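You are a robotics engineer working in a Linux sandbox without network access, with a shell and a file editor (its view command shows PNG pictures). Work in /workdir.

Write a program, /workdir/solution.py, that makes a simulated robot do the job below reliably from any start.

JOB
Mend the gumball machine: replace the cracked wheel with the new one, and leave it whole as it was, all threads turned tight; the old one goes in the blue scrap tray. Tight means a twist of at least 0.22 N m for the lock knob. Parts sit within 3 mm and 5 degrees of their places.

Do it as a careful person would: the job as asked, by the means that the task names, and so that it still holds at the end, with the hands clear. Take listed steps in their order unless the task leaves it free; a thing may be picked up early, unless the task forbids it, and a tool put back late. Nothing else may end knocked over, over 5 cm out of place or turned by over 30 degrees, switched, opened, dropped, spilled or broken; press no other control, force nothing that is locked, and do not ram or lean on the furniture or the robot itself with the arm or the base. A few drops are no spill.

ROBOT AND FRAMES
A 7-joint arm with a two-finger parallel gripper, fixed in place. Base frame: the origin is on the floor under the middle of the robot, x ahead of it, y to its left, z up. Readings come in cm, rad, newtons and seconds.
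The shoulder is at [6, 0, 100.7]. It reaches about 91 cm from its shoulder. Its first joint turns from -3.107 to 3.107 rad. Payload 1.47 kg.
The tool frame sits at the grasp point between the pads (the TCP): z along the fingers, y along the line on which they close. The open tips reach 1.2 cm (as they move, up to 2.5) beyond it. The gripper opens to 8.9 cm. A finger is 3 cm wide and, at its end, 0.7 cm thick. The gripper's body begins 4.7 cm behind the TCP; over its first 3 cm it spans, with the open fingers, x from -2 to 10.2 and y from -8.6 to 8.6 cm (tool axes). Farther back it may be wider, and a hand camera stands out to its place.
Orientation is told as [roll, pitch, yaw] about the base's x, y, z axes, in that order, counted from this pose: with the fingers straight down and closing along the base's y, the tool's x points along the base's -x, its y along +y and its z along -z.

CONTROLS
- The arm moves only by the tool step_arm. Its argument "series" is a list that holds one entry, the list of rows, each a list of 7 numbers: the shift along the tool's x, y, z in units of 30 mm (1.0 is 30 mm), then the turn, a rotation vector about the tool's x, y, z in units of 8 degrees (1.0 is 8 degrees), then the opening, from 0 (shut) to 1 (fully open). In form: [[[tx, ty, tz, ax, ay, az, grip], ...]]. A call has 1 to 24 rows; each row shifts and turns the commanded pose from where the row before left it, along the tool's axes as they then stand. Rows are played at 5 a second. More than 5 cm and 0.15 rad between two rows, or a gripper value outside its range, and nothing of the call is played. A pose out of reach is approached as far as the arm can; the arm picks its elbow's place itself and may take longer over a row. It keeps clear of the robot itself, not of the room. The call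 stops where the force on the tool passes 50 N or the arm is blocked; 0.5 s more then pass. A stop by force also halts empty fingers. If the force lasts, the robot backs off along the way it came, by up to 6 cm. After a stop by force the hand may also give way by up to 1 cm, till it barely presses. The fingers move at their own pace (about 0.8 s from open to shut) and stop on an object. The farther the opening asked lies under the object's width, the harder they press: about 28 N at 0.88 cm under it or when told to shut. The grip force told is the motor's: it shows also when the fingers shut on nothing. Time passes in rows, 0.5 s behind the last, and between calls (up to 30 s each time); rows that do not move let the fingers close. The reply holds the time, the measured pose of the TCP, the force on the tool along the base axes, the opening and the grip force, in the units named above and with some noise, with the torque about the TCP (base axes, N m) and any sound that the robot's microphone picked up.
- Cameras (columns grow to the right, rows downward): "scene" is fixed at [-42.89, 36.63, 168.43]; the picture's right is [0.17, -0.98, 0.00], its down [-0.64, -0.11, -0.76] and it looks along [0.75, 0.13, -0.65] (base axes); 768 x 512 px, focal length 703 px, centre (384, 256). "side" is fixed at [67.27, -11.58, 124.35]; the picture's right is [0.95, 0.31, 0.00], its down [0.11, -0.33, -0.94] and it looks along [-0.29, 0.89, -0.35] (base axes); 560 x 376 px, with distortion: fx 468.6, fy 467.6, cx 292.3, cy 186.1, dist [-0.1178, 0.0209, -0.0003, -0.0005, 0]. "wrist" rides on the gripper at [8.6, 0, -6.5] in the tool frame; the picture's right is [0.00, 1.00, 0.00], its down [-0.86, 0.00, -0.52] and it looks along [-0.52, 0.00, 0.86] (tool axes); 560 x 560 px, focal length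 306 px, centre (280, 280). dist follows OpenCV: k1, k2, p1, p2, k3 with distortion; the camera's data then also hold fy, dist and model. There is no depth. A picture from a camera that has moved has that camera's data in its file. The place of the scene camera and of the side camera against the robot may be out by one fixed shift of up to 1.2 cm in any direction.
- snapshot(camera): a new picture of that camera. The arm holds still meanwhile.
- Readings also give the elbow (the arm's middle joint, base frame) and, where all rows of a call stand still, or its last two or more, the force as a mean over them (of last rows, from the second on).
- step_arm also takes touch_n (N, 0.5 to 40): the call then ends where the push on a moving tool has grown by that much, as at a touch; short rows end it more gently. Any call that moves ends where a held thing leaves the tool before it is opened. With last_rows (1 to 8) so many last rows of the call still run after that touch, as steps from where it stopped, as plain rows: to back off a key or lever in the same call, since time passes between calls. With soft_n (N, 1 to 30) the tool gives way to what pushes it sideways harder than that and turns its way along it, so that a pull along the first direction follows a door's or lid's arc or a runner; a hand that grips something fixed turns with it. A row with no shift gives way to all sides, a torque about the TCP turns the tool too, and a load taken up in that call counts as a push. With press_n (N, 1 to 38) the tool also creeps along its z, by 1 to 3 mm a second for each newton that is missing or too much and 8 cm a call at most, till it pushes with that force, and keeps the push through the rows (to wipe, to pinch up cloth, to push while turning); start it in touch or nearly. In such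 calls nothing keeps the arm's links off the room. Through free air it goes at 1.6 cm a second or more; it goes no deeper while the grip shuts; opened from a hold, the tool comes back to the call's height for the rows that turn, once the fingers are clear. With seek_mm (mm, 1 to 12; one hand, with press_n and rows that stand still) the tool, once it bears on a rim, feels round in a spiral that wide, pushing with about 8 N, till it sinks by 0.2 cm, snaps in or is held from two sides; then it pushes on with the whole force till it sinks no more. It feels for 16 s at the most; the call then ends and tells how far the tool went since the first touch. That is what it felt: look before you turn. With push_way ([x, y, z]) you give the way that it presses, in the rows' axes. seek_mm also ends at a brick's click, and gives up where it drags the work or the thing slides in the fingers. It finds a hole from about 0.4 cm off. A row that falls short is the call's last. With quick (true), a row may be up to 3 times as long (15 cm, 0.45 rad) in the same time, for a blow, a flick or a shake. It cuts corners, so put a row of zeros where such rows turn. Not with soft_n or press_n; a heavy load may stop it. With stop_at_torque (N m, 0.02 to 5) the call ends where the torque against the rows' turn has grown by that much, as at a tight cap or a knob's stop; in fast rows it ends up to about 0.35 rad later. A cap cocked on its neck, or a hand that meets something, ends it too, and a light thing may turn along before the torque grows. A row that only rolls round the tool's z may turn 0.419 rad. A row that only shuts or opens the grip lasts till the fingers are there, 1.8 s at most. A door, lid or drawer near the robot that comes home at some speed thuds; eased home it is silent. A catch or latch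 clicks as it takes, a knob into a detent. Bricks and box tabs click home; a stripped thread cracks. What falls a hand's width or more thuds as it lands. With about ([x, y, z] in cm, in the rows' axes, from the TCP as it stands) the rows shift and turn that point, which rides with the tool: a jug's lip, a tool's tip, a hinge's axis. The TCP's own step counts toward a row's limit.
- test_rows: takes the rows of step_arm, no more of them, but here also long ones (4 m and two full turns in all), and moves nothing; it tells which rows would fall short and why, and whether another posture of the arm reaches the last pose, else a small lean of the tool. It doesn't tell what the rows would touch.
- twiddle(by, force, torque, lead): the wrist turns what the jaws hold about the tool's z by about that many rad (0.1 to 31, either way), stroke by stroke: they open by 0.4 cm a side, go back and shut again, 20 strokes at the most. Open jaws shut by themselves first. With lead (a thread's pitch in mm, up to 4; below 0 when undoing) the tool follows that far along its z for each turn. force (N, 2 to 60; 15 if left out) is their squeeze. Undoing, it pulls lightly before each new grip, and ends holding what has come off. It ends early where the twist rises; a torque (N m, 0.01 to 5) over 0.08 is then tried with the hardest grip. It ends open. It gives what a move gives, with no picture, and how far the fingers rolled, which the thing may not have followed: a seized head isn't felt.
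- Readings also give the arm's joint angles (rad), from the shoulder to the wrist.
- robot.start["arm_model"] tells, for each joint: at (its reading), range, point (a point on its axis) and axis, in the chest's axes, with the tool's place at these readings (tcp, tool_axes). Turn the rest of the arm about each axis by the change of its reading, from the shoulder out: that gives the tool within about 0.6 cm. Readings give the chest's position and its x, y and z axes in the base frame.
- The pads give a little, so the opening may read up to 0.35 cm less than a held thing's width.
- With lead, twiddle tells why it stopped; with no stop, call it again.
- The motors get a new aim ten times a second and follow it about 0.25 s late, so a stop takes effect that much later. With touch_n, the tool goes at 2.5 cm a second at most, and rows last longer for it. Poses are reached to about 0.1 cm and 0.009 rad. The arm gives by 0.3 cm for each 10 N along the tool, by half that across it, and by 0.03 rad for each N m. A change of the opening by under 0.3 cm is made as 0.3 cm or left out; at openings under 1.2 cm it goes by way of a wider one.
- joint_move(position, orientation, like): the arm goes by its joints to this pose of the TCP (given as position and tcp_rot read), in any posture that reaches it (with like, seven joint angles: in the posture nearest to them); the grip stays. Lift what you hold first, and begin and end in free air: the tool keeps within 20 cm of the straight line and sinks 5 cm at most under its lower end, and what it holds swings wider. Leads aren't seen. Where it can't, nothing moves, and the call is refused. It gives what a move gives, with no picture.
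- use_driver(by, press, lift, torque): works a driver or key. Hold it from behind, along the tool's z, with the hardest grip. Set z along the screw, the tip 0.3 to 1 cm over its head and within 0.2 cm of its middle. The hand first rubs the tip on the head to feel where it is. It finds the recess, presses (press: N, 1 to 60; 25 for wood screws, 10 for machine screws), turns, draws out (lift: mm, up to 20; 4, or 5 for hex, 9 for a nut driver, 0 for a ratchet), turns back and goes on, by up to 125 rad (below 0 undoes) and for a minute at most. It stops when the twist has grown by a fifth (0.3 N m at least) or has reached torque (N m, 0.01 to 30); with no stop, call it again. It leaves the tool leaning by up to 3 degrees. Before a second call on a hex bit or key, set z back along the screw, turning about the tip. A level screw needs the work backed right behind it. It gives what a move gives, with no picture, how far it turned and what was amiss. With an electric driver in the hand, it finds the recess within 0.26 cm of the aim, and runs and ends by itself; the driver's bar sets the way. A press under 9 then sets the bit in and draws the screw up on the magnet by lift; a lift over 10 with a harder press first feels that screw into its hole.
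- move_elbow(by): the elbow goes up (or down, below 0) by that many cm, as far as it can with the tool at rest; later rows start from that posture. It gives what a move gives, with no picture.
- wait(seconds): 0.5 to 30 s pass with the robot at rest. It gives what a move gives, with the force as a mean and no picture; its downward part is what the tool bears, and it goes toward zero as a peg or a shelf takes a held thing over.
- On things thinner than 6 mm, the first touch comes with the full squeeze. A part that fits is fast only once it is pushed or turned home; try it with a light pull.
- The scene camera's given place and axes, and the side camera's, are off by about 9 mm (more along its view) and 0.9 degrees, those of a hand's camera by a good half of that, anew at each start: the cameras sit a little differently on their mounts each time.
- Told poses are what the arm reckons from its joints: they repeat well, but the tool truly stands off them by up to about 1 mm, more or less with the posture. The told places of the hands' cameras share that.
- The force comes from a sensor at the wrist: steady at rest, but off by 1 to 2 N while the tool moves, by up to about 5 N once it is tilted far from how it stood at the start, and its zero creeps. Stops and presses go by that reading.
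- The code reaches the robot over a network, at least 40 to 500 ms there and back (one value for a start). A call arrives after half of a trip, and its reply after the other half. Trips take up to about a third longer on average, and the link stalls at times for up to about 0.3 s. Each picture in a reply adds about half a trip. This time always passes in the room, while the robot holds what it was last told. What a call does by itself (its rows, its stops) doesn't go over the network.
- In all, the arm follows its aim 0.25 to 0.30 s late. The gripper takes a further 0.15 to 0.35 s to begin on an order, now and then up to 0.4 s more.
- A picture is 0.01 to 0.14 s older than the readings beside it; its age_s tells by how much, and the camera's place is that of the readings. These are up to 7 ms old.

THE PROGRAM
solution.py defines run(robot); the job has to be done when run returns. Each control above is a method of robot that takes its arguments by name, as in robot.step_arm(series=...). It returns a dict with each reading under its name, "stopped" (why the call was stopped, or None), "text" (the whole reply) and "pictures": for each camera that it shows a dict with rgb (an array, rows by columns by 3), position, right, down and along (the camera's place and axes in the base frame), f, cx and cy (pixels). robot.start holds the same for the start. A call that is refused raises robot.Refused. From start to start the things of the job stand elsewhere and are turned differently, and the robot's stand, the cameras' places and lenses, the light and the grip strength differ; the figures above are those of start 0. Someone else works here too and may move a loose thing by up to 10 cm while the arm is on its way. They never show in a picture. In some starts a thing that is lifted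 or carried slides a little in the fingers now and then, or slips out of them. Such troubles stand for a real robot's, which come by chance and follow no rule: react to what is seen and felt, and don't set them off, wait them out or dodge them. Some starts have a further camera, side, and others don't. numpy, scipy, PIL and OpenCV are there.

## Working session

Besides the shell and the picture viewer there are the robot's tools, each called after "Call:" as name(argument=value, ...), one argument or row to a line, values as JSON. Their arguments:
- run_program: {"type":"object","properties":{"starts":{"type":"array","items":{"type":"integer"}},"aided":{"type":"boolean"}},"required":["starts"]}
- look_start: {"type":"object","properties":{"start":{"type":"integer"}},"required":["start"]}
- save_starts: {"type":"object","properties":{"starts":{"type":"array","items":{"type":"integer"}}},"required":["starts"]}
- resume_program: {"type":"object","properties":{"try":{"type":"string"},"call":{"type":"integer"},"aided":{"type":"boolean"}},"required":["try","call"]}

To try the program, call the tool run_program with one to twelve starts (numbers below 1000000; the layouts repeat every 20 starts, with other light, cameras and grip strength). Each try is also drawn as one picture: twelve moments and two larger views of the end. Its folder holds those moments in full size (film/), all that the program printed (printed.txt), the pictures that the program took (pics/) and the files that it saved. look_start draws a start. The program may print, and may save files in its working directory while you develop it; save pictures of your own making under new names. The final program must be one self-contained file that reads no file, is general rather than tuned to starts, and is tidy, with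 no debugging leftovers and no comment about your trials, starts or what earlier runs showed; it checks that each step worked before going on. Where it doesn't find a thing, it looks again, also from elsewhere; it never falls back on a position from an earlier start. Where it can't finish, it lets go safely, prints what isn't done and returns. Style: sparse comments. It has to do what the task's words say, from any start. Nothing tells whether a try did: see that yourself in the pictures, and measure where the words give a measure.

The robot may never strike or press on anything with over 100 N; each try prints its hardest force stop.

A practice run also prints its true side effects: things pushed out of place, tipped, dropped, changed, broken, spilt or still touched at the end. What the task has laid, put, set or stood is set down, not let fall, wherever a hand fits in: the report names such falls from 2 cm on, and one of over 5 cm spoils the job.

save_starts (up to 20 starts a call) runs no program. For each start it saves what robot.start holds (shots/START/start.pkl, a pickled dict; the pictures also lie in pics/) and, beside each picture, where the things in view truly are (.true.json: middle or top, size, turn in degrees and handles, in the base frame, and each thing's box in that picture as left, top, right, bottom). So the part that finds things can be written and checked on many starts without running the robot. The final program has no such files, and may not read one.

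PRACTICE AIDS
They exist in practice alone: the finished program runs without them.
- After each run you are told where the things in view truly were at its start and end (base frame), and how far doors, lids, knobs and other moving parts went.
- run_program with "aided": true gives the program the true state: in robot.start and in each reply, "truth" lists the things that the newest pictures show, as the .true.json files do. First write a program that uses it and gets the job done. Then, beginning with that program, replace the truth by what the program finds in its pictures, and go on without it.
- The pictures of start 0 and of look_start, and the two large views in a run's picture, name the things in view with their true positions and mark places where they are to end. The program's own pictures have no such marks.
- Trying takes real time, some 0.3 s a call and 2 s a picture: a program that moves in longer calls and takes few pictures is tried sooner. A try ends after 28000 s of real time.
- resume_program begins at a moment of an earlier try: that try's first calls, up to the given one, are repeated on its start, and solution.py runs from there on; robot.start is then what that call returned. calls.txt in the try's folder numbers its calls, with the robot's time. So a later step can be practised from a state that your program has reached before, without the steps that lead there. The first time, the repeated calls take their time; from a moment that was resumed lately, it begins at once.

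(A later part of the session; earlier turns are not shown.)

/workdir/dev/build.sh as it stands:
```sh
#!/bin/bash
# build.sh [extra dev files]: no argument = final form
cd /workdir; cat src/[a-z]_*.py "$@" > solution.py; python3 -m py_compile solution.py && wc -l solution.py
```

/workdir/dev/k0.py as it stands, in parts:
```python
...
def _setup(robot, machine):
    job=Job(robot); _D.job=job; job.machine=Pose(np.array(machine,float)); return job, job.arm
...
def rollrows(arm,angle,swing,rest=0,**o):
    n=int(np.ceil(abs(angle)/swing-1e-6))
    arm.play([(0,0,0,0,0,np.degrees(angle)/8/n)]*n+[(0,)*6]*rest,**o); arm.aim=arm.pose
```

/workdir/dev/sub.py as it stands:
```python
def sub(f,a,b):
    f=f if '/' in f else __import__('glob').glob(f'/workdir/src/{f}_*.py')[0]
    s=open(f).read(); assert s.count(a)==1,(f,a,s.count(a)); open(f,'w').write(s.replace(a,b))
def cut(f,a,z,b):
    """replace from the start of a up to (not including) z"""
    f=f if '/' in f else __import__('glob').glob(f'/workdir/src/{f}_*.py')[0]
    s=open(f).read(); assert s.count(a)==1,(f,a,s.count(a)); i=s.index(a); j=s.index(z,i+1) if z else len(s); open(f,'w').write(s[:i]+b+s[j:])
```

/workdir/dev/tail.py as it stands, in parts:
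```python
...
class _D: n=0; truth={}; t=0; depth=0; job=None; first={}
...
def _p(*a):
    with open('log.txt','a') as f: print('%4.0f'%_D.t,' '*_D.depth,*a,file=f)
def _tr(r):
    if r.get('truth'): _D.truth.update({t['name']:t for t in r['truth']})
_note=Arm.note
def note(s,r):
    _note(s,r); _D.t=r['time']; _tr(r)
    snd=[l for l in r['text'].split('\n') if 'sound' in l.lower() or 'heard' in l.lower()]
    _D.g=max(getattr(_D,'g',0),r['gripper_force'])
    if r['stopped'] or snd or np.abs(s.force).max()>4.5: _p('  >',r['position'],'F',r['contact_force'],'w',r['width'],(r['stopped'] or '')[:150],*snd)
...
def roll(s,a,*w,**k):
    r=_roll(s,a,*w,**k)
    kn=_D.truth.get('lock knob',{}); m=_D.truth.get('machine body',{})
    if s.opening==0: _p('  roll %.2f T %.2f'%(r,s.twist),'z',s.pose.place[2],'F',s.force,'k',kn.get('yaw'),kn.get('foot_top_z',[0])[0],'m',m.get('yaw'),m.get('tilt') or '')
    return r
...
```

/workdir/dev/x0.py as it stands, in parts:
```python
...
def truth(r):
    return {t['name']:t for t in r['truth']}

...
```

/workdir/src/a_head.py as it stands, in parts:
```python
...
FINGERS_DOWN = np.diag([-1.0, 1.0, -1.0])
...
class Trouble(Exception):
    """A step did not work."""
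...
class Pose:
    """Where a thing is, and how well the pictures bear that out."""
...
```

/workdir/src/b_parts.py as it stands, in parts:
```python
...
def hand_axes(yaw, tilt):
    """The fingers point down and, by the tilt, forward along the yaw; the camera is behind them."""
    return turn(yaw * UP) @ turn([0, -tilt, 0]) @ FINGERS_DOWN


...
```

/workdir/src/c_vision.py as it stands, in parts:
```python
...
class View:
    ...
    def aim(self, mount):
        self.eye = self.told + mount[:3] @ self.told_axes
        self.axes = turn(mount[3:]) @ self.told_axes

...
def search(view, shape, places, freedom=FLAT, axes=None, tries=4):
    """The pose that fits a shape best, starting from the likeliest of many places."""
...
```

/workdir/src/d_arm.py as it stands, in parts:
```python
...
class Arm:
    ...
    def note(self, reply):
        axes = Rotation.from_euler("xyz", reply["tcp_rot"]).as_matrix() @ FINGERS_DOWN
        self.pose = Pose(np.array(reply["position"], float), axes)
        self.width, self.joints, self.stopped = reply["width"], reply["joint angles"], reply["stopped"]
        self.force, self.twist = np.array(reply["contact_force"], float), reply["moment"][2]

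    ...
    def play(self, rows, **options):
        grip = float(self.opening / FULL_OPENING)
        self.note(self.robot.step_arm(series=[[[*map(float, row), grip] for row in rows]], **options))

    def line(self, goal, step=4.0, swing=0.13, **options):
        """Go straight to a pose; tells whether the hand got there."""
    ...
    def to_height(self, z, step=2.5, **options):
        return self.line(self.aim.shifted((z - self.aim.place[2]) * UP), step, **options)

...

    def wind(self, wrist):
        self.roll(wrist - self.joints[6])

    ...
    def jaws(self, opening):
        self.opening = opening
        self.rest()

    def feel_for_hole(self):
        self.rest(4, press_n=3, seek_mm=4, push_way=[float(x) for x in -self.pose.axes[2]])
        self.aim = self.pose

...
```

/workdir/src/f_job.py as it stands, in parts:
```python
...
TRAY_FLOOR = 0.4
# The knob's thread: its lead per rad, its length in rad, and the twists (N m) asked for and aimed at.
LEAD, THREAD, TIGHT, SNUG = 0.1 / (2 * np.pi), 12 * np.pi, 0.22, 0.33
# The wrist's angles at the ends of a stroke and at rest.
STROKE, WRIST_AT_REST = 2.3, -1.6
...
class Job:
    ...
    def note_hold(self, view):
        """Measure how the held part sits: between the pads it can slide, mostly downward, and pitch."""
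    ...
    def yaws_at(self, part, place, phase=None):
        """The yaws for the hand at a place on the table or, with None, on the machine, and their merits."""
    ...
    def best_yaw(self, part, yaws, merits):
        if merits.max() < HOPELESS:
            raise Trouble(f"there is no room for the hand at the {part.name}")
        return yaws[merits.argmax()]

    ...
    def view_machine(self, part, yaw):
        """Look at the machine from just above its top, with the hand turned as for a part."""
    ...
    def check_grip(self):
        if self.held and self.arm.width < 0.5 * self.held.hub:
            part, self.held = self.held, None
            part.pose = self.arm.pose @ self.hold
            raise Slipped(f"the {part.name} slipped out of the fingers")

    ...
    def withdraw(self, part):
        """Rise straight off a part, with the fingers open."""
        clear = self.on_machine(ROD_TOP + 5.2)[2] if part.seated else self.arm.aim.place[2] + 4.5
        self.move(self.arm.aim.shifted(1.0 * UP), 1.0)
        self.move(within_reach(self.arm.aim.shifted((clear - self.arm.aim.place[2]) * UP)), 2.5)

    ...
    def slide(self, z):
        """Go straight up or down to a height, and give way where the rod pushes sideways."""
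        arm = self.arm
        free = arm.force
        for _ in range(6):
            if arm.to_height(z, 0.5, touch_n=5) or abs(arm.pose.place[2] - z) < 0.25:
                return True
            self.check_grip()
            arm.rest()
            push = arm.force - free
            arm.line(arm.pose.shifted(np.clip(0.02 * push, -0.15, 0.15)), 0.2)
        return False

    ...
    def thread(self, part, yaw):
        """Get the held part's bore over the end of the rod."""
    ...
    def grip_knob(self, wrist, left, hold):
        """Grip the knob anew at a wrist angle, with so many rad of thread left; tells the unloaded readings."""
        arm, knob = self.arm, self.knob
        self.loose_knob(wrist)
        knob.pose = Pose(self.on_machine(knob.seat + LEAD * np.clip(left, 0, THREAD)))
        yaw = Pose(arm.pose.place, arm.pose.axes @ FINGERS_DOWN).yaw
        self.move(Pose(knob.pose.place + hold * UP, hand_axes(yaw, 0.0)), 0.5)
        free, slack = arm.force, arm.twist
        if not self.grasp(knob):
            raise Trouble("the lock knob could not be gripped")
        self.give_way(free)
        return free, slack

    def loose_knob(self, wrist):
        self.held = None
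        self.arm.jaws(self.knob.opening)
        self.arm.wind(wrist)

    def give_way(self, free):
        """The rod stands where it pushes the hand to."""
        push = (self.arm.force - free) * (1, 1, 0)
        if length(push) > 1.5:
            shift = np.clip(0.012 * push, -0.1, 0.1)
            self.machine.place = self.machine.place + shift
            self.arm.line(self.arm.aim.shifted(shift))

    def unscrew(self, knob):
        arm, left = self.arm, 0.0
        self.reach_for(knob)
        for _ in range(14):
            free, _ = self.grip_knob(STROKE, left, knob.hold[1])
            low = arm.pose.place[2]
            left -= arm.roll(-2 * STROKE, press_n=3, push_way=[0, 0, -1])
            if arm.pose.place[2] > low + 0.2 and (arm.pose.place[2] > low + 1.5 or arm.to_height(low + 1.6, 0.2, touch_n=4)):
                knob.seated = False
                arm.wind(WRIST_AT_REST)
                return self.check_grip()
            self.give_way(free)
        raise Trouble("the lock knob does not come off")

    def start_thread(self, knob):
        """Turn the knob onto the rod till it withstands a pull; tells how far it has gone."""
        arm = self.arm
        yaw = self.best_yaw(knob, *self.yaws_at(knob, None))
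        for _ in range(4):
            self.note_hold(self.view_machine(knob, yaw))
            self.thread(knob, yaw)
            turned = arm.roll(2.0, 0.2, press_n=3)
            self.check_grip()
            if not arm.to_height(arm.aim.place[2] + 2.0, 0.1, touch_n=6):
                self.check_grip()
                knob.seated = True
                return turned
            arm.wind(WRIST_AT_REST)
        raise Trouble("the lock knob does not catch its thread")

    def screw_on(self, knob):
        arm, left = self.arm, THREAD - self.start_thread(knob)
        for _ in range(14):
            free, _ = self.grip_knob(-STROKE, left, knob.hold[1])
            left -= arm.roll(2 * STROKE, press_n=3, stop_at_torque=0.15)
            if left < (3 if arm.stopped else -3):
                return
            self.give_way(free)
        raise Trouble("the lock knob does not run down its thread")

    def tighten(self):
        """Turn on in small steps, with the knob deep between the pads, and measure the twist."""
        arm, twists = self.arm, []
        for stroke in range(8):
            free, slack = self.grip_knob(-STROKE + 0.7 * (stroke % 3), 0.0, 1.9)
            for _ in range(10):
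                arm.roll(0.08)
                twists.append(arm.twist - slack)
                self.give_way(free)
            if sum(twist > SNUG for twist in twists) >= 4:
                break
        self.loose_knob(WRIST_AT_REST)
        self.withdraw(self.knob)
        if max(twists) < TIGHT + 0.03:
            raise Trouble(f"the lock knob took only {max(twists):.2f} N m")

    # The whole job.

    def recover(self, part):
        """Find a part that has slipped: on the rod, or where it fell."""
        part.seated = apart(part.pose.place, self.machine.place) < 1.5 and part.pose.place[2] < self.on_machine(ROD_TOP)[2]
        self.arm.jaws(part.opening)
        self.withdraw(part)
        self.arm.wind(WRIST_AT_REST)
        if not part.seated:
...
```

```bash
cd /workdir; for s in 0 4 8 9 10 11 14 19; do echo == $s $(grep -o ' g [0-9.]*' runs/031_start$s/log.txt | tail -1); awk '/screw_on/{f=1} f' runs/031_start$s/log.txt | python3 -c "
import sys,re
out=[]
for l in sys.stdin:
    m=re.search(r'roll (\S+) T (\S+) z (\S+) F (\[.*\]) k (\S+) (\S+) m (\S+)',l)
    if m: out.append('%s%d:%d'%('' if float(m[1])<0.2 else '(%s)'%m[1],float(m[5]),100*float(m[2])))
    elif 'grasp' in l: out.append('|')
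print(' '.join(out))"; done
```

```text
== 0 g 28.8
(1.90)-1:4 | (4.38)95:4 | (4.38)-169:3 | (4.37)-72:2 | (4.37)24:3 | (4.38)120:2 | (4.37)-144:4 | (4.37)-48:4 | (3.48)105:-11 | 101:23 97:26 95:25 95:19 94:21 90:16 87:18 83:32 79:28 76:28 | 74:25 74:26 74:26 71:32 67:19 63:32 63:26 63:18 60:22 59:26 | 56:21 52:19 50:24 50:19 50:17 50:31 50:27 49:22 49:17 45:22 | 45:25 45:21 45:20 45:21 45:28 44:28 44:22 44:26 42:25 39:28 | 38:28 38:28 36:26 33:16 29:25 29:26 29:19 29:14 29:22 29:23 | 29:28 29:20 28:24 28:37 28:33 28:20 27:21 26:19 26:16 26:13 | 25:22 24:27 22:42 20:28 19:24 19:21 18:24 18:20 18:17 17:18 | 17:19 17:18 17:27 17:22 17:19 16:17 15:24 15:25 14:24 13:26
== 4 g 29.0
(1.90)-1:2 | (4.37)95:3 | (4.37)-167:2 | (4.38)-70:-4 | (4.37)26:3 | (4.37)122:2 | (4.37)-142:3 | (4.37)-46:4 | (3.56)112:-8 | 108:20 104:22 101:22 97:21 93:18 89:15 84:18 81:26 78:30 74:30 | 71:27 69:27 68:23 68:23 65:24 60:14 59:37 54:26 50:28 47:22 | 44:35 44:28 44:26 44:24 44:21 44:19 44:25 43:32 43:24 38:17 | 36:28 36:25 36:20 35:21 34:15 34:15 34:15 32:18 30:30 29:28 | 29:36 29:28 29:25 29:28 29:27 29:24 29:17 29:13 29:22 29:24 | 29:27 29:18 29:27 29:31 29:22 26:23 25:23 24:18 23:20 23:16 | 23:23 22:24 21:35 19:34 17:23 16:21 16:22 16:19 16:18 15:17
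== 8 g 24.4
(1.97)6:4 | (4.54)102:2 | (4.54)-161:5 | (4.55)-66:5 | (4.54)31:4 | (4.54)127:5 | (4.54)-136:3 | (4.54)-39:6 | (3.80)100:-10 | 100:21 96:18 92:15 87:19 83:24 80:24 77:27 73:21 69:20 66:23 | 64:23 61:28 60:20 60:23 60:20 60:19 60:10 60:9 60:18 59:28 | 59:25 59:22 59:21 58:21 55:19 54:23 54:23 54:17 53:14 53:16 | 53:21 53:21 51:23 50:23 50:26 50:17 49:15 49:12 49:13 49:17 | 48:15 48:12 48:19 48:24 48:23 47:18 46:18 46:15 46:16 46:10 | 46:14 45:14 45:20 45:21 45:20 44:22 44:21 44:20 41:25 40:18 | 40:15 40:19 39:20 38:26 37:22 37:23 37:22 36:19 35:20 35:15 | 35:19 35:11 35:13 35:24 35:21 35:18 34:21 32:21 31:32 31:22
== 9 g 21.6
(1.89)-1:-1 | (4.38)95:3 | (4.36)-168:2 | (4.37)-70:0 | (4.37)26:1 | (4.36)123:-1 | (4.37)-142:3 | (4.37)-46:3 | (3.99)92:-17 | 92:10 91:15 91:17 90:14 90:10 87:12 85:15 81:20 79:23 76:21 | 75:15 75:18 75:21 73:19 69:18 65:15 64:21 64:16 63:17 63:15 | 63:20 62:10 62:9 62:15 61:18 61:21 61:20 60:18 59:17 58:22 | 57:11 57:15 57:19 57:20 57:16 56:15 56:14 55:23 55:17 55:13 | 55:15 54:12 54:9 54:15 54:14 53:12 53:11 53:20 52:20 51:19 | 51:16 50:12 50:15 50:14 50:9 50:15 50:21 50:20 49:15 49:19 | 49:14 48:12 48:11 48:16 48:19 48:20 48:12 47:17 47:20 47:14 | 47:17 46:20 45:14 45:11 45:11 45:13 45:12 45:18 45:21 45:23
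== 10 g 28.8
(1.90)-2:3 | (4.39)94:4 | (4.38)-169:3 | (4.38)-72:4 | (4.38)25:4 | (4.38)121:5 | (4.38)-143:4 | (4.38)-47:4 | (3.63)84:-14 | 79:13 75:19 70:23 66:23 62:23 57:18 53:17 52:31 50:17 46:20 | 43:22 40:25 38:26 36:33 32:22 29:24 29:26 29:21 29:26 29:25 | 29:23 28:24 28:20 28:25 28:35 27:31 25:25 24:23 23:20 22:21 | 22:13 21:17 20:24 19:43 18:31 15:26 14:23 13:22 13:24 13:19 | 12:18 12:22 12:13 12:19 12:28 11:27 11:21 10:21 9:24 9:32 | 9:31 9:31 8:22 8:18 8:19 8:22 8:39 7:27 7:30 6:31 | 1:6 1:20 0:15 0:14 0:19 0:28 -1:15 -1:28 -2:28 -5:36
== 11 g 24.9
(2.00)6:4 | (4.60)105:3 | (4.60)-157:2 | (4.60)-61:3 | (4.60)35:0 | (4.60)131:4 | (4.60)-133:2 | (4.60)-36:2 | (3.80)113:-9 | 109:21 106:20 102:18 98:17 93:12 90:16 85:18 82:22 79:13 77:16 | 74:22 71:17 68:17 67:17 67:12 67:16 67:7 67:10 67:14 66:18 | 65:13 64:24 63:20 62:22 62:22 60:18 58:19 58:16 58:12 58:14 | 58:24 58:21 58:17 57:18 56:17 55:18 55:11 54:12 54:13 54:15 | 54:14 54:11 54:9 53:21 53:22 52:21 52:19 51:14 51:14 51:10 | 51:14 51:9 51:14 51:20 51:19 51:16 50:19 49:19 49:22 49:14 | 49:13 49:18 49:20 49:15 48:16 48:18 48:18 48:17 47:13 47:11 | 47:6 47:12 47:13 47:15 46:19 46:22 46:20 45:15 45:17 45:16
== 14 g 28.7
(2.01)-1:4 | (4.61)95:5 | (4.61)-168:4 | (4.61)-71:4 | (4.60)26:4 | (4.60)122:5 | (4.60)-142:5 | (4.60)-46:-1 | (3.82)98:-7 | 97:12 95:14 93:20 91:22 91:15 89:17 85:16 81:28 79:25 76:28 | 76:26 73:24 70:21 65:15 60:16 56:22 53:28 50:22 48:20 46:16 | 45:24 45:19 44:19 44:13 44:13 44:17 44:20 44:23 43:16 41:16 | 40:16 40:20 39:17 39:13 39:15 39:20 37:20 34:33 33:24 32:24 | 32:22 32:23 31:25 31:19 31:17 31:13 30:16 30:23 30:18 30:15 | 30:17 29:21 29:31 29:23 29:23 29:24 28:20 28:-1 28:11 28:17 | 27:28 27:32 27:26 27:23 27:18 27:13 27:9 27:18 27:23 26:20 | 26:27 26:22 26:19 25:20 23:24 23:17 23:18 23:17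 23:14 23:17
== 19 g 28.8
(1.93)2:4 | (4.44)99:2 | (4.45)-165:3 | (4.44)-69:3 | (4.44)27:3 | (4.44)123:-4 | (4.43)-139:0 | (4.44)-42:3 | (3.54)109:-10 | 105:21 101:16 96:12 91:16 87:23 83:23 80:22 77:20 73:18 70:26 | 69:26 65:20 62:32 61:23 60:23 60:21 60:21 60:12 59:7 59:19 | 59:16 58:28 58:25 58:25 58:26 55:19 53:28 53:20 53:18 53:16 | 52:27 52:19 52:22 51:18 50:23 47:24 46:22 46:19 46:12 46:12 | 46:16 45:20 45:18 45:24 45:27 45:28 44:27 43:28 43:23 43:22 | 43:23 43:17 43:16 43:12 43:26 42:17 42:21 42:28 41:26 40:24 | 40:13 40:14 39:19 39:15 35:28 34:28 34:27 33:25 33:23 32:19 | 32:24 30:-5 30:22 30:14 30:20 30:27 29:20 29:18 29:23 29:34
```

```bash
cd /workdir && cat dev/k5.py | tail -22; cut -c1-150 runs/029_start10/log.txt | sed 's/j \[.*\] knob/k/' | head -70
```

```text
def run(robot):
    job,arm=_setup(robot,[0,0,74]); arm.opening=4.0
    c=np.array([45.89,46.71]) if arm.pose.place[1]<50 else np.array([45.96,53.77])
    def go(hold,j):
        arm.jaws(4.0); rollrows(arm,j-arm.joints[6],0.4); arm.line(Pose(np.r_[c,92.4+hold],hand_axes(Pose(arm.pose.place,arm.pose.axes@FINGERS_DOWN).yaw,0)),0.5); arm.jaws(0.0)
    go(1.9,-0.5); rollrows(arm,-0.3,0.1)
    for k in range(3):
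        if k: go(1.9,-1.0+0.2*k)
        out=[]
        for i in range(14):
            rollrows(arm,0.07,0.08,4); out.append('%d:%.2f'%(-45-_D.truth['lock knob']['yaw'],arm.twist))
        _p(*out); _st(arm); _p('lid',_D.truth['globe lid']['yaw'])
    for hold,swing,angle in ((1.9,0.1,2.0),(1.7,0.1,2.0),(1.9,0.3,2.0)):
        go(hold,-2.0)
        for i in range(2):
            rollrows(arm,angle,swing); _st(arm,' %s %s'%(hold,swing))
    go(1.9,0.5); out=[]
    for i in range(20):
        rollrows(arm,-0.07,0.08,4); out.append('%d:%.2f'%(-45-_D.truth['lock knob']['yaw'],arm.twist))
    _p(*out); _st(arm)
  64  -13:0.04 -9:0.04 -5:0.05 -1:0.08 3:0.12 7:0.12 10:0.11 15:0.06 18:0.12 18:0.07 20:0.14 24:0.18 27:0.22 29:0.21
  64   [45.97 53.76 94.26] F [ 2.4 -1.9  0.4] T 0.21 w 2.61 27.8 k -74.0 m -45.0  
  64  lid -45.0
  92  30:0.15 32:0.16 35:0.21 37:0.20 37:0.19 38:0.18 41:0.13 45:0.04 46:0.30 47:0.12 51:0.15 55:0.16 59:0.15 61:0.28
  92   [46.01 53.79 94.28] F [-0.2 -0.6  0.6] T 0.28 w 2.65 27.7 k -106.0 m -45.0  
  92  lid -45.0
 121  61:0.31 61:0.24 61:0.13 61:0.16 61:0.12 61:0.09 62:0.18 63:0.21 63:0.22 64:0.21 67:0.17 71:0.12 73:0.29 73:0.18
 121   [45.97 53.75 94.35] F [-0.5 -1.1  0.7] T 0.18 w 2.65 27.8 k -118.0 m -45.0  
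 121  lid -46.0
 131   1.9 0.1 [45.99 53.74 94.29] F [ 0.3 -0.3  0.3] T 0.24 w 2.65 27.8 k -126.0 m -46.0  
 136   1.9 0.1 [45.98 53.65 94.26] F [-0.4 -0.1  0.1] T 0.24 w 2.65 27.9 k -136.0 m -46.0  
 147   1.7 0.1 [45.98 53.76 94.01] F [ 2.8 -1.1  0.2] T 0.26 w 2.69 28.3 k -136.0 m -46.0  
 152   1.7 0.1 [46.05 53.75 93.99] F [3.4 2.2 0.1] T 0.26 w 2.65 27.6 k -142.0 m -52.0  
 160   1.9 0.3 [46.2  53.57 94.26] F [ 4.  -1.   0.4] T 0.12 w 2.65 28.1 k -149.0 m -58.0  
 162   1.9 0.3 [45.56 53.93 94.25] F [-6.1 -0.6  0.9] T 0.18 w 2.65 27.9 k 166.0 m -96.0  
 201  -208:-0.07 -208:-0.08 -208:-0.04 -207:-0.03 -206:-0.04 -205:-0.03 -205:-0.03 -204:-0.03 -203:-0.01 -203:-0.01 -202:-0.01 -201:0.00 -201:0.01 -20
 201   [46.01 54.14 94.88] F [2.8 4.4 0.8] T -0.03 w 0.0 17.3 k 153.0 m -109.0 8 
```

```bash
cd /workdir && awk '/screw_on/{f=1} f' runs/031_start10/log.txt | cut -c1-170 | sed -n '1,75p'; tail -n +150 runs/031_start10/calls.txt | sed -n '20,60p' | cut -c1-100
```

```text
 171  screw_on lock knob
 177     look s13 [45.96 53.67 97.37] j [ 0.6  0.7  0.5  1.2 -0.3  1.2 -1.4]
 177   note_machine -> True [46.12 53.83 73.97] sc 0.69 yaw -0 lean 0.0 ERR [ 0.17  0.07 -0.03] (true yaw -45.0 tilt 0)
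 177   note_hold -> hold [0.03 0.07 2.8 ] [46.18 54.   94.6 ] sc 0.34 yaw -151 lean 6.8 ERR [0.18 0.1  0.2 ] (true yaw 112.0 tilt 7)
 177   thread lock knob
 179      look s14 [46.13 53.75 97.23] j [ 0.6  0.7  0.5  1.2 -0.3  1.2 -1.4]
 179    note_hold -> hold [0.02 0.15 2.74] [46.4  54.13 94.53] sc 0.55 yaw -151 lean 6.7 ERR [0.2  0.13 0.23] (true yaw 112.0 tilt 7)
 186     > [45.91, 53.71, 95.7] F [-4.8, -3.2, 2.4] w 2.65 
 186     roll 1.90 T 0.03 z 95.7 F [-4.8 -3.2  2.4] k -2.0 93.0 m -45.0 
 188     > [45.91, 53.71, 95.7] F [-2.7, -1.4, 0.5] w 2.65 stopped in row 8: the force on the tool changed by as much as was asked; the commanded pose now lies on the row
 194   grasp -> True w 2.69 F [-0.9 -2.6  0.9] hold [-0.01  0.    2.83] g 28.4
 198     roll 4.39 T 0.04 z 95.71 F [-1.1  0.   3. ] k 94.0 92.9 m -45.0 
 205   grasp -> True w 2.69 F [-0.6 -2.   0.4] hold [-0.04  0.    2.75] g 28.4
 209     roll 4.38 T 0.03 z 95.59 F [-2.1  0.2  3.9] k -169.0 92.8 m -45.0 
 217   grasp -> True w 2.69 F [-2.  -2.   1.1] hold [-0.08  0.    2.72] g 28.4
 221     roll 4.38 T 0.04 z 95.43 F [-2.7  0.8  2.7] k -72.0 92.7 m -45.0 
 229   grasp -> True w 2.69 F [0.2 1.4 1.4] hold [ 0.   -0.    2.93] g 28.7
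 233     roll 4.38 T 0.04 z 95.58 F [-2.2  1.4  1.3] k 25.0 92.7 m -45.0 
 241   grasp -> True w 2.65 F [-1.2 -2.6  1. ] hold [0.03 0.   2.87] g 28.7
 246     roll 4.38 T 0.05 z 95.45 F [-2.1  0.3  2.4] k 121.0 92.6 m -45.0 
 253   grasp -> True w 2.65 F [-0.8 -2.2  0.9] hold [-0.05  0.    2.83] g 28.7
 258     roll 4.38 T 0.04 z 95.33 F [ 2.3 -0.5  3.1] k -143.0 92.5 m -45.0 
 266   grasp -> True w 2.69 F [0.1 0.1 2.2] hold [-0.06 -0.    2.77] g 28.7
 269     roll 4.38 T 0.04 z 95.2 F [1.8 0.  3.1] k -47.0 92.4 m -45.0 
 276   grasp -> True w 2.69 F [-0.1 -0.4  0.9] hold [-0.1  -0.    2.82] g 28.7
 280     > [46.02, 53.7, 95.17] F [0.3, 0.9, 0.6] w 2.65 stopped in row 12: the torque grew by the amount asked; the commanded pose is now the measured one
 280     roll 3.63 T -0.14 z 95.17 F [0.3 0.9 0.6] k 84.0 92.4 m -45.0 
 280  tighten 
 287   grasp -> True w 2.65 F [-0.2 -1.   0.6] hold [-0.1  -0.    1.88] g 28.7
 287     roll 0.08 T 0.13 z 94.25 F [ 0.1 -0.2  0.6] k 79.0 92.4 m -45.0 
 288     roll 0.07 T 0.19 z 94.25 F [-0.1  0.   0.3] k 75.0 92.4 m -45.0 
 289     roll 0.08 T 0.23 z 94.25 F [ 0.4 -0.7  0.4] k 70.0 92.4 m -45.0 
 290     roll 0.08 T 0.23 z 94.25 F [ 0.  -0.8  0.6] k 66.0 92.4 m -45.0 
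 291     roll 0.07 T 0.23 z 94.25 F [ 0.  -0.7  0.2] k 62.0 92.4 m -45.0 
 292     roll 0.08 T 0.18 z 94.25 F [0.6 0.2 0.8] k 57.0 92.4 m -45.0 
 293     roll 0.07 T 0.17 z 94.25 F [0.5 1.4 0.5] k 53.0 92.4 m -45.0 
 294     roll 0.07 T 0.31 z 94.25 F [ 0.2 -0.8  0.7] k 52.0 92.4 m -45.0 
 295     roll 0.07 T 0.17 z 94.24 F [-0.4  0.2  0.8] k 50.0 92.4 m -45.0 
 296     roll 0.07 T 0.20 z 94.24 F [-1.8  0.8  0.5] k 46.0 92.4 m -45.0 
 302   grasp -> True w 2.65 F [-0.3 -0.3  0.6] hold [-0.01  0.    1.87] g 28.8
 302     roll 0.07 T 0.22 z 94.24 F [ 0.1 -0.5  0.4] k 43.0 92.4 m -45.0 
 304     roll 0.07 T 0.25 z 94.23 F [-1.6  0.5  0.2] k 40.0 92.4 m -45.0 
 305     roll 0.07 T 0.26 z 94.23 F [-0.3  0.2  0.2] k 38.0 92.4 m -45.0 
 306     roll 0.07 T 0.33 z 94.23 F [-0.2  0.1  0.6] k 36.0 92.4 m -45.0 
 307     roll 0.08 T 0.22 z 94.23 F [ 0.1 -0.3  0.4] k 32.0 92.4 m -45.0 
 308     roll 0.07 T 0.24 z 94.23 F [ 1.3 -0.9  0.3] k 29.0 92.4 m -45.0 
 310     roll 0.08 T 0.26 z 94.24 F [0.4 0.2 0.8] k 29.0 92.4 m -45.0 
 310     roll 0.08 T 0.21 z 94.23 F [0.3 0.1 0.4] k 29.0 92.4 m -45.0 
 311     roll 0.07 T 0.26 z 94.22 F [0.1 0.1 0.1] k 29.0 92.4 m -45.0 
 312     roll 0.07 T 0.25 z 94.22 F [0.4 1.  0.4] k 29.0 92.4 m -45.0 
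 317   grasp -> True w 2.65 F [1.1 0.7 0.4] hold [0.06 0.   1.85] g 28.8
 318     roll 0.06 T 0.23 z 94.24 F [1.9 0.5 0.3] k 29.0 92.4 m -45.0 
 320     roll 0.08 T 0.24 z 94.26 F [ 0.7  0.6 -1.4] k 28.0 92.4 m -45.0 
 321     roll 0.08 T 0.20 z 94.27 F [ 0.3 -0.6  0. ] k 28.0 92.4 m -45.0 
 322     roll 0.07 T 0.25 z 94.28 F [0.6 0.8 0.1] k 28.0 92.4 m -45.0 
 323     roll 0.07 T 0.35 z 94.29 F [-0.1 -0.4  0.4] k 28.0 92.4 m -45.0 
 324     roll 0.08 T 0.31 z 94.29 F [ 0.6 -0.4 -0.2] k 27.0 92.4 m -45.0 
 324     roll 0.08 T 0.25 z 94.29 F [ 0.1 -0.5  0.1] k 25.0 92.4 m -45.0 
 325     roll 0.08 T 0.23 z 94.29 F [-0.2 -0.6  0.8] k 24.0 92.4 m -45.0 
 326     roll 0.08 T 0.20 z 94.3 F [1.  1.3 0.1] k 23.0 92.4 m -45.0 
 328     roll 0.07 T 0.21 z 94.31 F [0.  0.5 0.5] k 22.0 92.4 m -45.0 
 334   grasp -> True w 2.65 F [ 0.  -0.1  0.6] hold [-0.03  0.    1.88] g 28.8
 336     roll 0.07 T 0.13 z 94.26 F [ 0.1 -0.5  0.5] k 22.0 92.4 m -45.0 
 336     roll 0.08 T 0.17 z 94.27 F [ 1.6 -1.6  0.2] k 21.0 92.4 m -45.0 
 338     roll 0.07 T 0.24 z 94.26 F [ 1.1 -3.2  0.2] k 20.0 92.4 m -46.0 
 340     roll 0.07 T 0.43 z 94.27 F [ 0.5 -2.1  0.1] k 19.0 92.4 m -46.0 
 341     roll 0.07 T 0.31 z 94.29 F [ 1.9 -1.4  0.2] k 18.0 92.4 m -46.0 
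 343     roll 0.07 T 0.26 z 94.27 F [-1.5 -0.9  0.3] k 15.0 92.4 m -49.0 
 345     roll 0.08 T 0.23 z 94.29 F [-3.5 -1.4  0.2] k 14.0 92.4 m -49.0 
 346     roll 0.07 T 0.22 z 94.28 F [-1.1 -1.5  0.3] k 13.0 92.4 m -49.0 
 348     roll 0.07 T 0.24 z 94.3 F [-1.2 -1.8  0.4] k 13.0 92.4 m -49.0 
 350     roll 0.08 T 0.19 z 94.31 F [-1.  -1.7  0.3] k 13.0 92.4 m -49.0 
 356   grasp -> True w 2.69 F [1.  2.6 0.3] hold [-0.08 -0.    1.92] g 28.8
 358     roll 0.07 T 0.18 z 94.29 F [-1.9 -1.9  0.3] k 12.0 92.4 m -50.0 
 359     roll 0.07 T 0.22 z 94.31 F [0.9 2.7 0.4] k 12.0 92.4 m -50.0 
169 279.5 s step_arm
170 281.0 s step_arm
171 283.6 s step_arm
172 284.6 s step_arm
173 286.6 s step_arm
174 287.4 s step_arm
175 288.3 s step_arm
176 289.1 s step_arm
177 289.9 s step_arm
178 290.8 s step_arm
179 291.6 s step_arm
180 292.6 s step_arm
181 293.5 s step_arm
182 294.3 s step_arm
183 295.1 s step_arm
184 295.9 s step_arm
185 297.0 s step_arm
186 298.4 s step_arm
187 299.2 s step_arm
188 300.1 s step_arm
189 301.7 s step_arm
190 302.5 s step_arm
191 303.6 s step_arm
192 304.4 s step_arm
193 305.3 s step_arm
194 306.1 s step_arm
195 306.9 s step_arm
196 307.8 s step_arm
197 308.6 s step_arm
198 309.5 s step_arm
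199 310.3 s step_arm
200 311.1 s step_arm
201 311.9 s step_arm
202 313.6 s step_arm
203 314.4 s step_arm
204 315.2 s step_arm
205 316.9 s step_arm
206 317.7 s step_arm
207 319.3 s step_arm
208 320.1 s step_arm
209 321.0 s step_arm
```

```bash
cd /workdir && cat > dev/k8.py <<'EOF'
def run(robot):
    job,arm=_setup(robot,[0,0,74]); arm.opening=4.0
    c=np.array([45.89,46.71]) if arm.pose.place[1]<50 else np.array([45.96,53.77])
    def go(hold,j):
        arm.jaws(4.0); rollrows(arm,j-arm.joints[6],0.4); arm.line(Pose(np.r_[c,92.4+hold],hand_axes(Pose(arm.pose.place,arm.pose.axes@FINGERS_DOWN).yaw,0)),0.5); arm.jaws(0.0)
    th=lambda:-45-_D.truth['lock knob']['yaw']
    go(1.9,-0.5); rollrows(arm,-0.3,0.1)
    for X in (0.12,0.16,0.2,0.2,0.24,0.24,0.28,0.28,0.32,0.32,0.36,0.36,0.4,0.4):
        go(1.9,-1.0+np.radians(th())); a=th(); t0=arm.twist; j=arm.joints[6]
        rollrows(arm,0.48,0.02,stop_at_torque=X)
        _p(X,'t0 %.2f'%t0,'th',a,th(),'hand %.0f'%np.degrees(arm.joints[6]-j),'T %.2f'%arm.twist,arm.force,(arm.stopped or '')[:22],_D.truth['machine body']['yaw'])
EOF
dev/build.sh dev/tail.py dev/k0.py dev/k8.py
```

```text
1437 solution.py
```

Call:
resume_program(
  try="022_start10",
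  call=26,
  aided=true,
)

```text
start 10: the program ran to its end; ended at 143 s after 75 calls; force stops 0; side effects: gm lid is still touched; gm knob is still touched; picture: runs/032_start10/film.png
truly, at the start (base frame, cm): new wheel middle [36.3, 62.8, 75.0], turned -57.0 degrees; baffle plate middle [46.0, 53.7, 81.5], turned -45.0 degrees; clear globe middle [46.0, 53.7, 85.9], turned -45.0 degrees; globe lid middle [46.0, 53.7, 91.3], turned -45.0 degrees; lock knob middle [46.0, 53.7, 93.4], turned -45.0 degrees; cracked wheel middle [46.0, 53.7, 79.6], turned -45.0 degrees; blue scrap tray top [29.6, 77.8, 74.4], turned -52.0 degrees; machine body middle [45.6, 53.4, 83.7], turned -45.0 degrees
truly, at the end (base frame, cm): new wheel middle [36.3, 62.8, 75.0], turned -57.0 degrees; baffle plate middle [46.0, 53.7, 81.5], turned -45.0 degrees; clear globe middle [46.0, 53.7, 85.9], turned -45.0 degrees; globe lid middle [46.0, 53.7, 91.3], turned -45.0 degrees; lock knob middle [46.0, 53.7, 93.4], turned -105.0 degrees; cracked wheel middle [46.0, 53.7, 79.6], turned -45.0 degrees; blue scrap tray top [29.6, 77.8, 74.4], turned -52.0 degrees; machine body middle [45.6, 53.4, 83.7], turned -45.0 degrees; blue scrap tray middle [29.6, 77.8, 75.1], turned -52.0 degrees; gumball machine leaflet middle [64.5, 86.3, 87.3], turned -58.0 degrees
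```

```bash
cd /workdir && cat runs/032_start10/log.txt
```

```text
  49  0.12 t0 -0.01 th -17.0 -11.0 hand 6 T -0.07 [-1.6  0.6  0.1] stopped in row 7: the  -45.0
  55  0.16 t0 0.02 th -11.0 -8.0 hand 2 T -0.07 [-0.2  0.   0.3] stopped in row 3: the  -45.0
  60  0.2 t0 0.01 th -9.0 -8.0 hand 1 T 0.00 [ 0.  -0.4  0.2] stopped in row 3: the  -45.0
  66  0.2 t0 0.01 th -8.0 -7.0 hand 1 T -0.10 [-0.2 -0.3  0.4] stopped in row 3: the  -45.0
  72  0.24 t0 0.01 th -7.0 -6.0 hand 1 T -0.10 [ 0.1 -0.2  0.6] stopped in row 3: the  -45.0
  78  0.24 t0 0.00 th -6.0 -4.0 hand 2 T -0.16 [0.3 0.3 0.2] stopped in row 3: the  -45.0
  84  0.28 t0 0.00 th -5.0 -3.0 hand 2 T -0.18 [-0.2 -0.2  0.5] stopped in row 3: the  -45.0
  96  0.28 t0 0.02 th -3.0 23.0 hand 25 T -0.09 [-0.4 -0.1  0. ] stopped in row 24: the -45.0
 104  0.32 t0 0.02 th 23.0 27.0 hand 4 T -0.17 [ 0.  -0.4  0.6] stopped in row 6: the  -45.0
 110  0.32 t0 0.00 th 27.0 28.0 hand 1 T -0.26 [-0.1  0.2  0.5] stopped in row 3: the  -45.0
 116  0.36 t0 -0.01 th 28.0 30.0 hand 3 T 0.00 [-0.1 -0.1  0.2] stopped in row 4: the  -45.0
 126  0.36 t0 0.01 th 30.0 47.0 hand 17 T -0.04 [0.4 1.2 0. ] stopped in row 17: the -45.0
 137  0.4 t0 -0.05 th 47.0 60.0 hand 15 T -0.16 [-0.2  0.4  0.3] stopped in row 16: the -45.0
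 142  0.4 t0 0.00 th 60.0 60.0 hand 1 T -0.19 [0.  0.6 0.5] stopped in row 3: the  -45.0
```

```bash
cd /workdir && sed -i 's/go(1.9,/go(2.75,/g; s/for X in (.*):/for X in (0.1,0.12,0.16,0.16,0.2,0.2,0.24,0.24,0.28,0.28,0.32,0.32,0.36,0.36,0.4,0.4):/' dev/k8.py && dev/build.sh dev/tail.py dev/k0.py dev/k8.py
```

```text
1437 solution.py
```

Call:
resume_program(
  try="022_start10",
  call=26,
  aided=true,
)

```text
start 10: the program ran to its end; ended at 159 s after 85 calls; force stops 0; side effects: gm knob is still touched; picture: runs/033_start10/film.png
truly, at the start (base frame, cm): new wheel middle [36.3, 62.8, 75.0], turned -57.0 degrees; baffle plate middle [46.0, 53.7, 81.5], turned -45.0 degrees; clear globe middle [46.0, 53.7, 85.9], turned -45.0 degrees; globe lid middle [46.0, 53.7, 91.3], turned -45.0 degrees; lock knob middle [46.0, 53.7, 93.4], turned -45.0 degrees; cracked wheel middle [46.0, 53.7, 79.6], turned -45.0 degrees; blue scrap tray top [29.6, 77.8, 74.4], turned -52.0 degrees; machine body middle [45.6, 53.4, 83.7], turned -45.0 degrees
truly, at the end (base frame, cm): new wheel middle [36.3, 62.8, 75.0], turned -57.0 degrees; baffle plate middle [46.0, 53.7, 81.5], turned -46.0 degrees; clear globe middle [46.0, 53.7, 85.9], turned -46.0 degrees; globe lid middle [46.0, 53.7, 91.3], turned -46.0 degrees; lock knob middle [46.0, 53.7, 93.4], turned -80.0 degrees; cracked wheel middle [46.0, 53.7, 79.6], turned -46.0 degrees; blue scrap tray top [29.6, 77.8, 74.4], turned -52.0 degrees; machine body middle [45.6, 53.3, 83.7], turned -46.0 degrees; blue scrap tray middle [29.6, 77.8, 75.1], turned -52.0 degrees; gumball machine leaflet middle [64.5, 86.3, 87.3], turned -58.0 degrees
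```

```bash
cd /workdir && cat runs/033_start10/log.txt
```

```text
  50  0.1 t0 0.00 th -17.0 -8.0 hand 9 T -0.07 [0.1 0.3 0.4] stopped in row 10: the -45.0
  61  0.12 t0 0.02 th -8.0 7.0 hand 14 T -0.09 [-0.3 -1.1  0.4] stopped in row 14: the -45.0
  67  0.16 t0 0.01 th 7.0 9.0 hand 2 T 0.01 [ 0.2 -0.6  0.5] stopped in row 3: the  -45.0
  72  0.16 t0 0.01 th 9.0 10.0 hand 1 T -0.11 [0.  0.2 0.2] stopped in row 3: the  -45.0
  80  0.2 t0 0.01 th 10.0 15.0 hand 5 T -0.05 [-0.1  0.5  0.2] stopped in row 5: the  -45.0
  86  0.2 t0 0.00 th 15.0 16.0 hand 1 T -0.18 [-0.3  0.2  0.4] stopped in row 3: the  -45.0
  93  0.24 t0 -0.01 th 16.0 19.0 hand 3 T -0.09 [-0.5  0.  -0.1] stopped in row 4: the  -45.0
  98  0.24 t0 0.00 th 19.0 20.0 hand 1 T -0.15 [ 0.1 -0.2 -0.1] stopped in row 3: the  -45.0
 105  0.28 t0 -0.01 th 20.0 23.0 hand 3 T -0.07 [0.1 0.1 0.8] stopped in row 4: the  -45.0
 111  0.28 t0 0.03 th 23.0 24.0 hand 1 T -0.10 [0.3 0.2 0.6] stopped in row 3: the  -45.0
 117  0.32 t0 -0.01 th 24.0 26.0 hand 2 T -0.01 [0.3 0.1 0.4] stopped in row 3: the  -45.0
 123  0.32 t0 -0.01 th 26.0 27.0 hand 2 T 0.01 [ 0.  -0.3  0. ] stopped in row 3: the  -45.0
 130  0.36 t0 0.00 th 27.0 29.0 hand 3 T -0.04 [-0.5  0.3  0.3] stopped in row 5: the  -45.0
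 136  0.36 t0 0.02 th 29.0 29.0 hand 2 T -0.17 [0.  0.2 0.6] stopped in row 3: the  -45.0
 147  0.4 t0 0.00 th 29.0 33.0 hand 26 T 0.15 [ 0.2 -0.1  0.7]  -45.0
 159  0.4 t0 -0.02 th 33.0 35.0 hand 26 T 0.15 [ 2.8 -1.   0.9]  -46.0
```

```bash
cd /workdir && cat > dev/k9.py <<'EOF'
def run(robot):
    job,arm=_setup(robot,[0,0,74]); arm.opening=4.0
    c=np.array([45.89,46.71]) if arm.pose.place[1]<50 else np.array([45.96,53.77])
    def go(hold,j):
        arm.jaws(4.0); rollrows(arm,j-arm.joints[6],0.4); arm.line(Pose(np.r_[c,92.4+hold],hand_axes(Pose(arm.pose.place,arm.pose.axes@FINGERS_DOWN).yaw,0)),0.5); arm.jaws(0.0)
    th=lambda:-45-_D.truth['lock knob']['yaw']
    for k in range(3):
        go(1.9,-1.0+0.3*k); rollrows(arm,0.8,0.08); _p('deep',th(),arm.twist)
    for X in (0.3,0.4,0.4,0.4,0.4,0.3,0.3):
        go(2.75,-1.0+np.radians(th())); a=th(); t0=arm.twist; j=arm.joints[6]
        rollrows(arm,-0.48,0.02,stop_at_torque=X)
        _p(X,'t0 %.2f'%t0,'th',a,th(),'hand %.0f'%np.degrees(arm.joints[6]-j),'T %.2f'%arm.twist,arm.force,(arm.stopped or '')[:22],_D.truth['machine body']['yaw'])
EOF
dev/build.sh dev/tail.py dev/k0.py dev/k9.py
```

```text
1438 solution.py
```

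Call:
resume_program(
  try="022_start10",
  call=26,
  aided=true,
)

```text
start 10: the program ran to its end; ended at 112 s after 50 calls; force stops 0; side effects: gm knob is still touched; picture: runs/034_start10/film.png
truly, at the start (base frame, cm): new wheel middle [36.3, 62.8, 75.0], turned -57.0 degrees; baffle plate middle [46.0, 53.7, 81.5], turned -45.0 degrees; clear globe middle [46.0, 53.7, 85.9], turned -45.0 degrees; globe lid middle [46.0, 53.7, 91.3], turned -45.0 degrees; lock knob middle [46.0, 53.7, 93.4], turned -45.0 degrees; cracked wheel middle [46.0, 53.7, 79.6], turned -45.0 degrees; blue scrap tray top [29.6, 77.8, 74.4], turned -52.0 degrees; machine body middle [45.6, 53.4, 83.7], turned -45.0 degrees
truly, at the end (base frame, cm): new wheel middle [36.3, 62.8, 75.0], turned -57.0 degrees; baffle plate middle [46.0, 53.7, 81.5], turned -45.0 degrees; clear globe middle [46.0, 53.7, 85.9], turned -45.0 degrees; globe lid middle [46.0, 53.7, 91.3], turned -45.0 degrees; lock knob middle [46.0, 53.7, 93.4], turned -103.0 degrees; cracked wheel middle [46.0, 53.7, 79.6], turned -45.0 degrees; blue scrap tray top [29.6, 77.8, 74.4], turned -52.0 degrees; machine body middle [45.6, 53.3, 83.7], turned -45.0 degrees; blue scrap tray middle [29.6, 77.8, 75.1], turned -52.0 degrees; gumball machine leaflet middle [64.5, 86.3, 87.3], turned -58.0 degrees
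```

```bash
cd /workdir && cat runs/034_start10/log.txt
```

```text
  43  deep 38.0 0.15
  50  deep 46.0 0.18
  58  deep 61.0 0.23
  66  0.3 t0 -0.02 th 61.0 60.0 hand -6 T 0.05 [ 0.2 -0.7  0.2] stopped in row 7: the  -45.0
  75  0.4 t0 0.03 th 60.0 60.0 hand -7 T 0.24 [ 0.6 -0.5  0.4] stopped in row 8: the  -45.0
  83  0.4 t0 -0.01 th 60.0 59.0 hand -6 T 0.28 [ 1.1 -0.5  0.4] stopped in row 6: the  -45.0
  91  0.4 t0 -0.03 th 59.0 59.0 hand -5 T 0.15 [-0.1  0.   0.5] stopped in row 6: the  -45.0
  98  0.4 t0 0.03 th 59.0 58.0 hand -5 T 0.18 [ 0.3 -0.5  0.1] stopped in row 6: the  -45.0
 105  0.3 t0 0.02 th 58.0 58.0 hand -4 T 0.09 [ 0.1 -0.2  0.3] stopped in row 5: the  -45.0
 112  0.3 t0 0.01 th 58.0 58.0 hand -4 T 0.04 [0.3 0.  0.5] stopped in row 5: the  -45.0
```

```bash
cd /workdir && cat > /tmp/e2.py <<'EOF'
import sys; sys.path.insert(0,'dev')
from sub import *
sub('d','''    def wind(self''','''    def screw(self, angle, point):
        """Press down lightly, and turn clockwise about the upright through a point of the tool's frame."""
        down, count = -self.pose.axes[2], int(np.ceil(angle / 0.13))
        self.play([np.r_[0, 0, 0, down * np.degrees(angle) / 8 / count]] * count,
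                  press_n=3, push_way=down.tolist(), about=point.tolist())
        self.aim = self.pose

    def wind(self''')
sub('d','push_way=[float(x) for x in -self.pose.axes[2]])','push_way=(-self.pose.axes[2]).tolist())')
cut('f','    def start_thread(self','    def screw_on','''    def start_thread(self, knob):
        """Turn the knob onto the rod till it withstands a pull."""
        arm = self.arm
        yaw = self.best_yaw(knob, *self.yaws_at(knob, None))
        for _ in range(4):
            self.note_hold(self.view_machine(knob, yaw))
            self.thread(knob, yaw)
            arm.screw(FIRST_TURN, self.hold.place)
            caught = not arm.to_height(arm.aim.place[2] + 2.0, 0.1, touch_n=6)
            self.check_grip()
            if caught:
                knob.seated = True
                return
            arm.wind(WRIST_AT_REST)
        raise Trouble("the lock knob does not catch its thread")

''')
sub('f','''        arm, left = self.arm, THREAD - self.start_thread(knob)
''','''        self.start_thread(knob)
        arm, left = self.arm, THREAD - FIRST_TURN
''')
cut('f','    def tighten(self','    # The whole job','''    def tighten(self):
        """Turn on with the knob deep between the pads, till it withstands a test with the fingertips."""
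        arm, knob = self.arm, self.knob
        for strokes, test in ((2, 1.35 * TIGHT), (1, 1.35 * TIGHT), (1, 1.15 * TIGHT)):
            for stroke in range(strokes):
                free = self.grip_knob(WRIST_AT_REST + 0.9 * stroke, 0.0, 1.9)
                arm.roll(0.75, 0.08)
                self.give_way(free)
            self.grip_knob(WRIST_AT_REST, 0.0, knob.hold[1])
            arm.roll(0.9, 0.04, stop_at_torque=test)
            tight = arm.stopped
            if tight:
                break
        self.loose_knob(WRIST_AT_REST)
        self.withdraw(knob)
        if not tight:
            raise Trouble("the lock knob does not get tight")

''')
sub('f','''# The knob's thread: its lead per rad, its length in rad, and the twists (N m) asked for and aimed at.
LEAD, THREAD, TIGHT, SNUG = 0.1 / (2 * np.pi), 12 * np.pi, 0.22, 0.33
''','''# The knob's thread: its lead per rad, its length and the turn that starts it in rad, its twist in N m.
LEAD, THREAD, FIRST_TURN, TIGHT = 0.1 / (2 * np.pi), 12 * np.pi, 2.0, 0.22
''')
sub('f','''tells the unloaded readings."""''','''tells the unloaded force."""''')
sub('f','free, slack = arm.force, arm.twist','free = arm.force')
sub('f','return free, slack','return free')
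sub('f','free, _ = self.grip_knob(STROKE','free = self.grip_knob(STROKE')
sub('f','free, _ = self.grip_knob(-STROKE','free = self.grip_knob(-STROKE')
sub('d','''self.force, self.twist = np.array(reply["contact_force"], float), reply["moment"][2]''','''self.force = np.array(reply["contact_force"], float)''')
sub('/workdir/dev/tail.py',"_note(s,r); _D.t=r['time']; _tr(r)","_note(s,r); _D.t=r['time']; _tr(r); s.twist=r['moment'][2]")
EOF
python3 /tmp/e2.py && dev/build.sh dev/tail.py
```

```text
1407 solution.py
```

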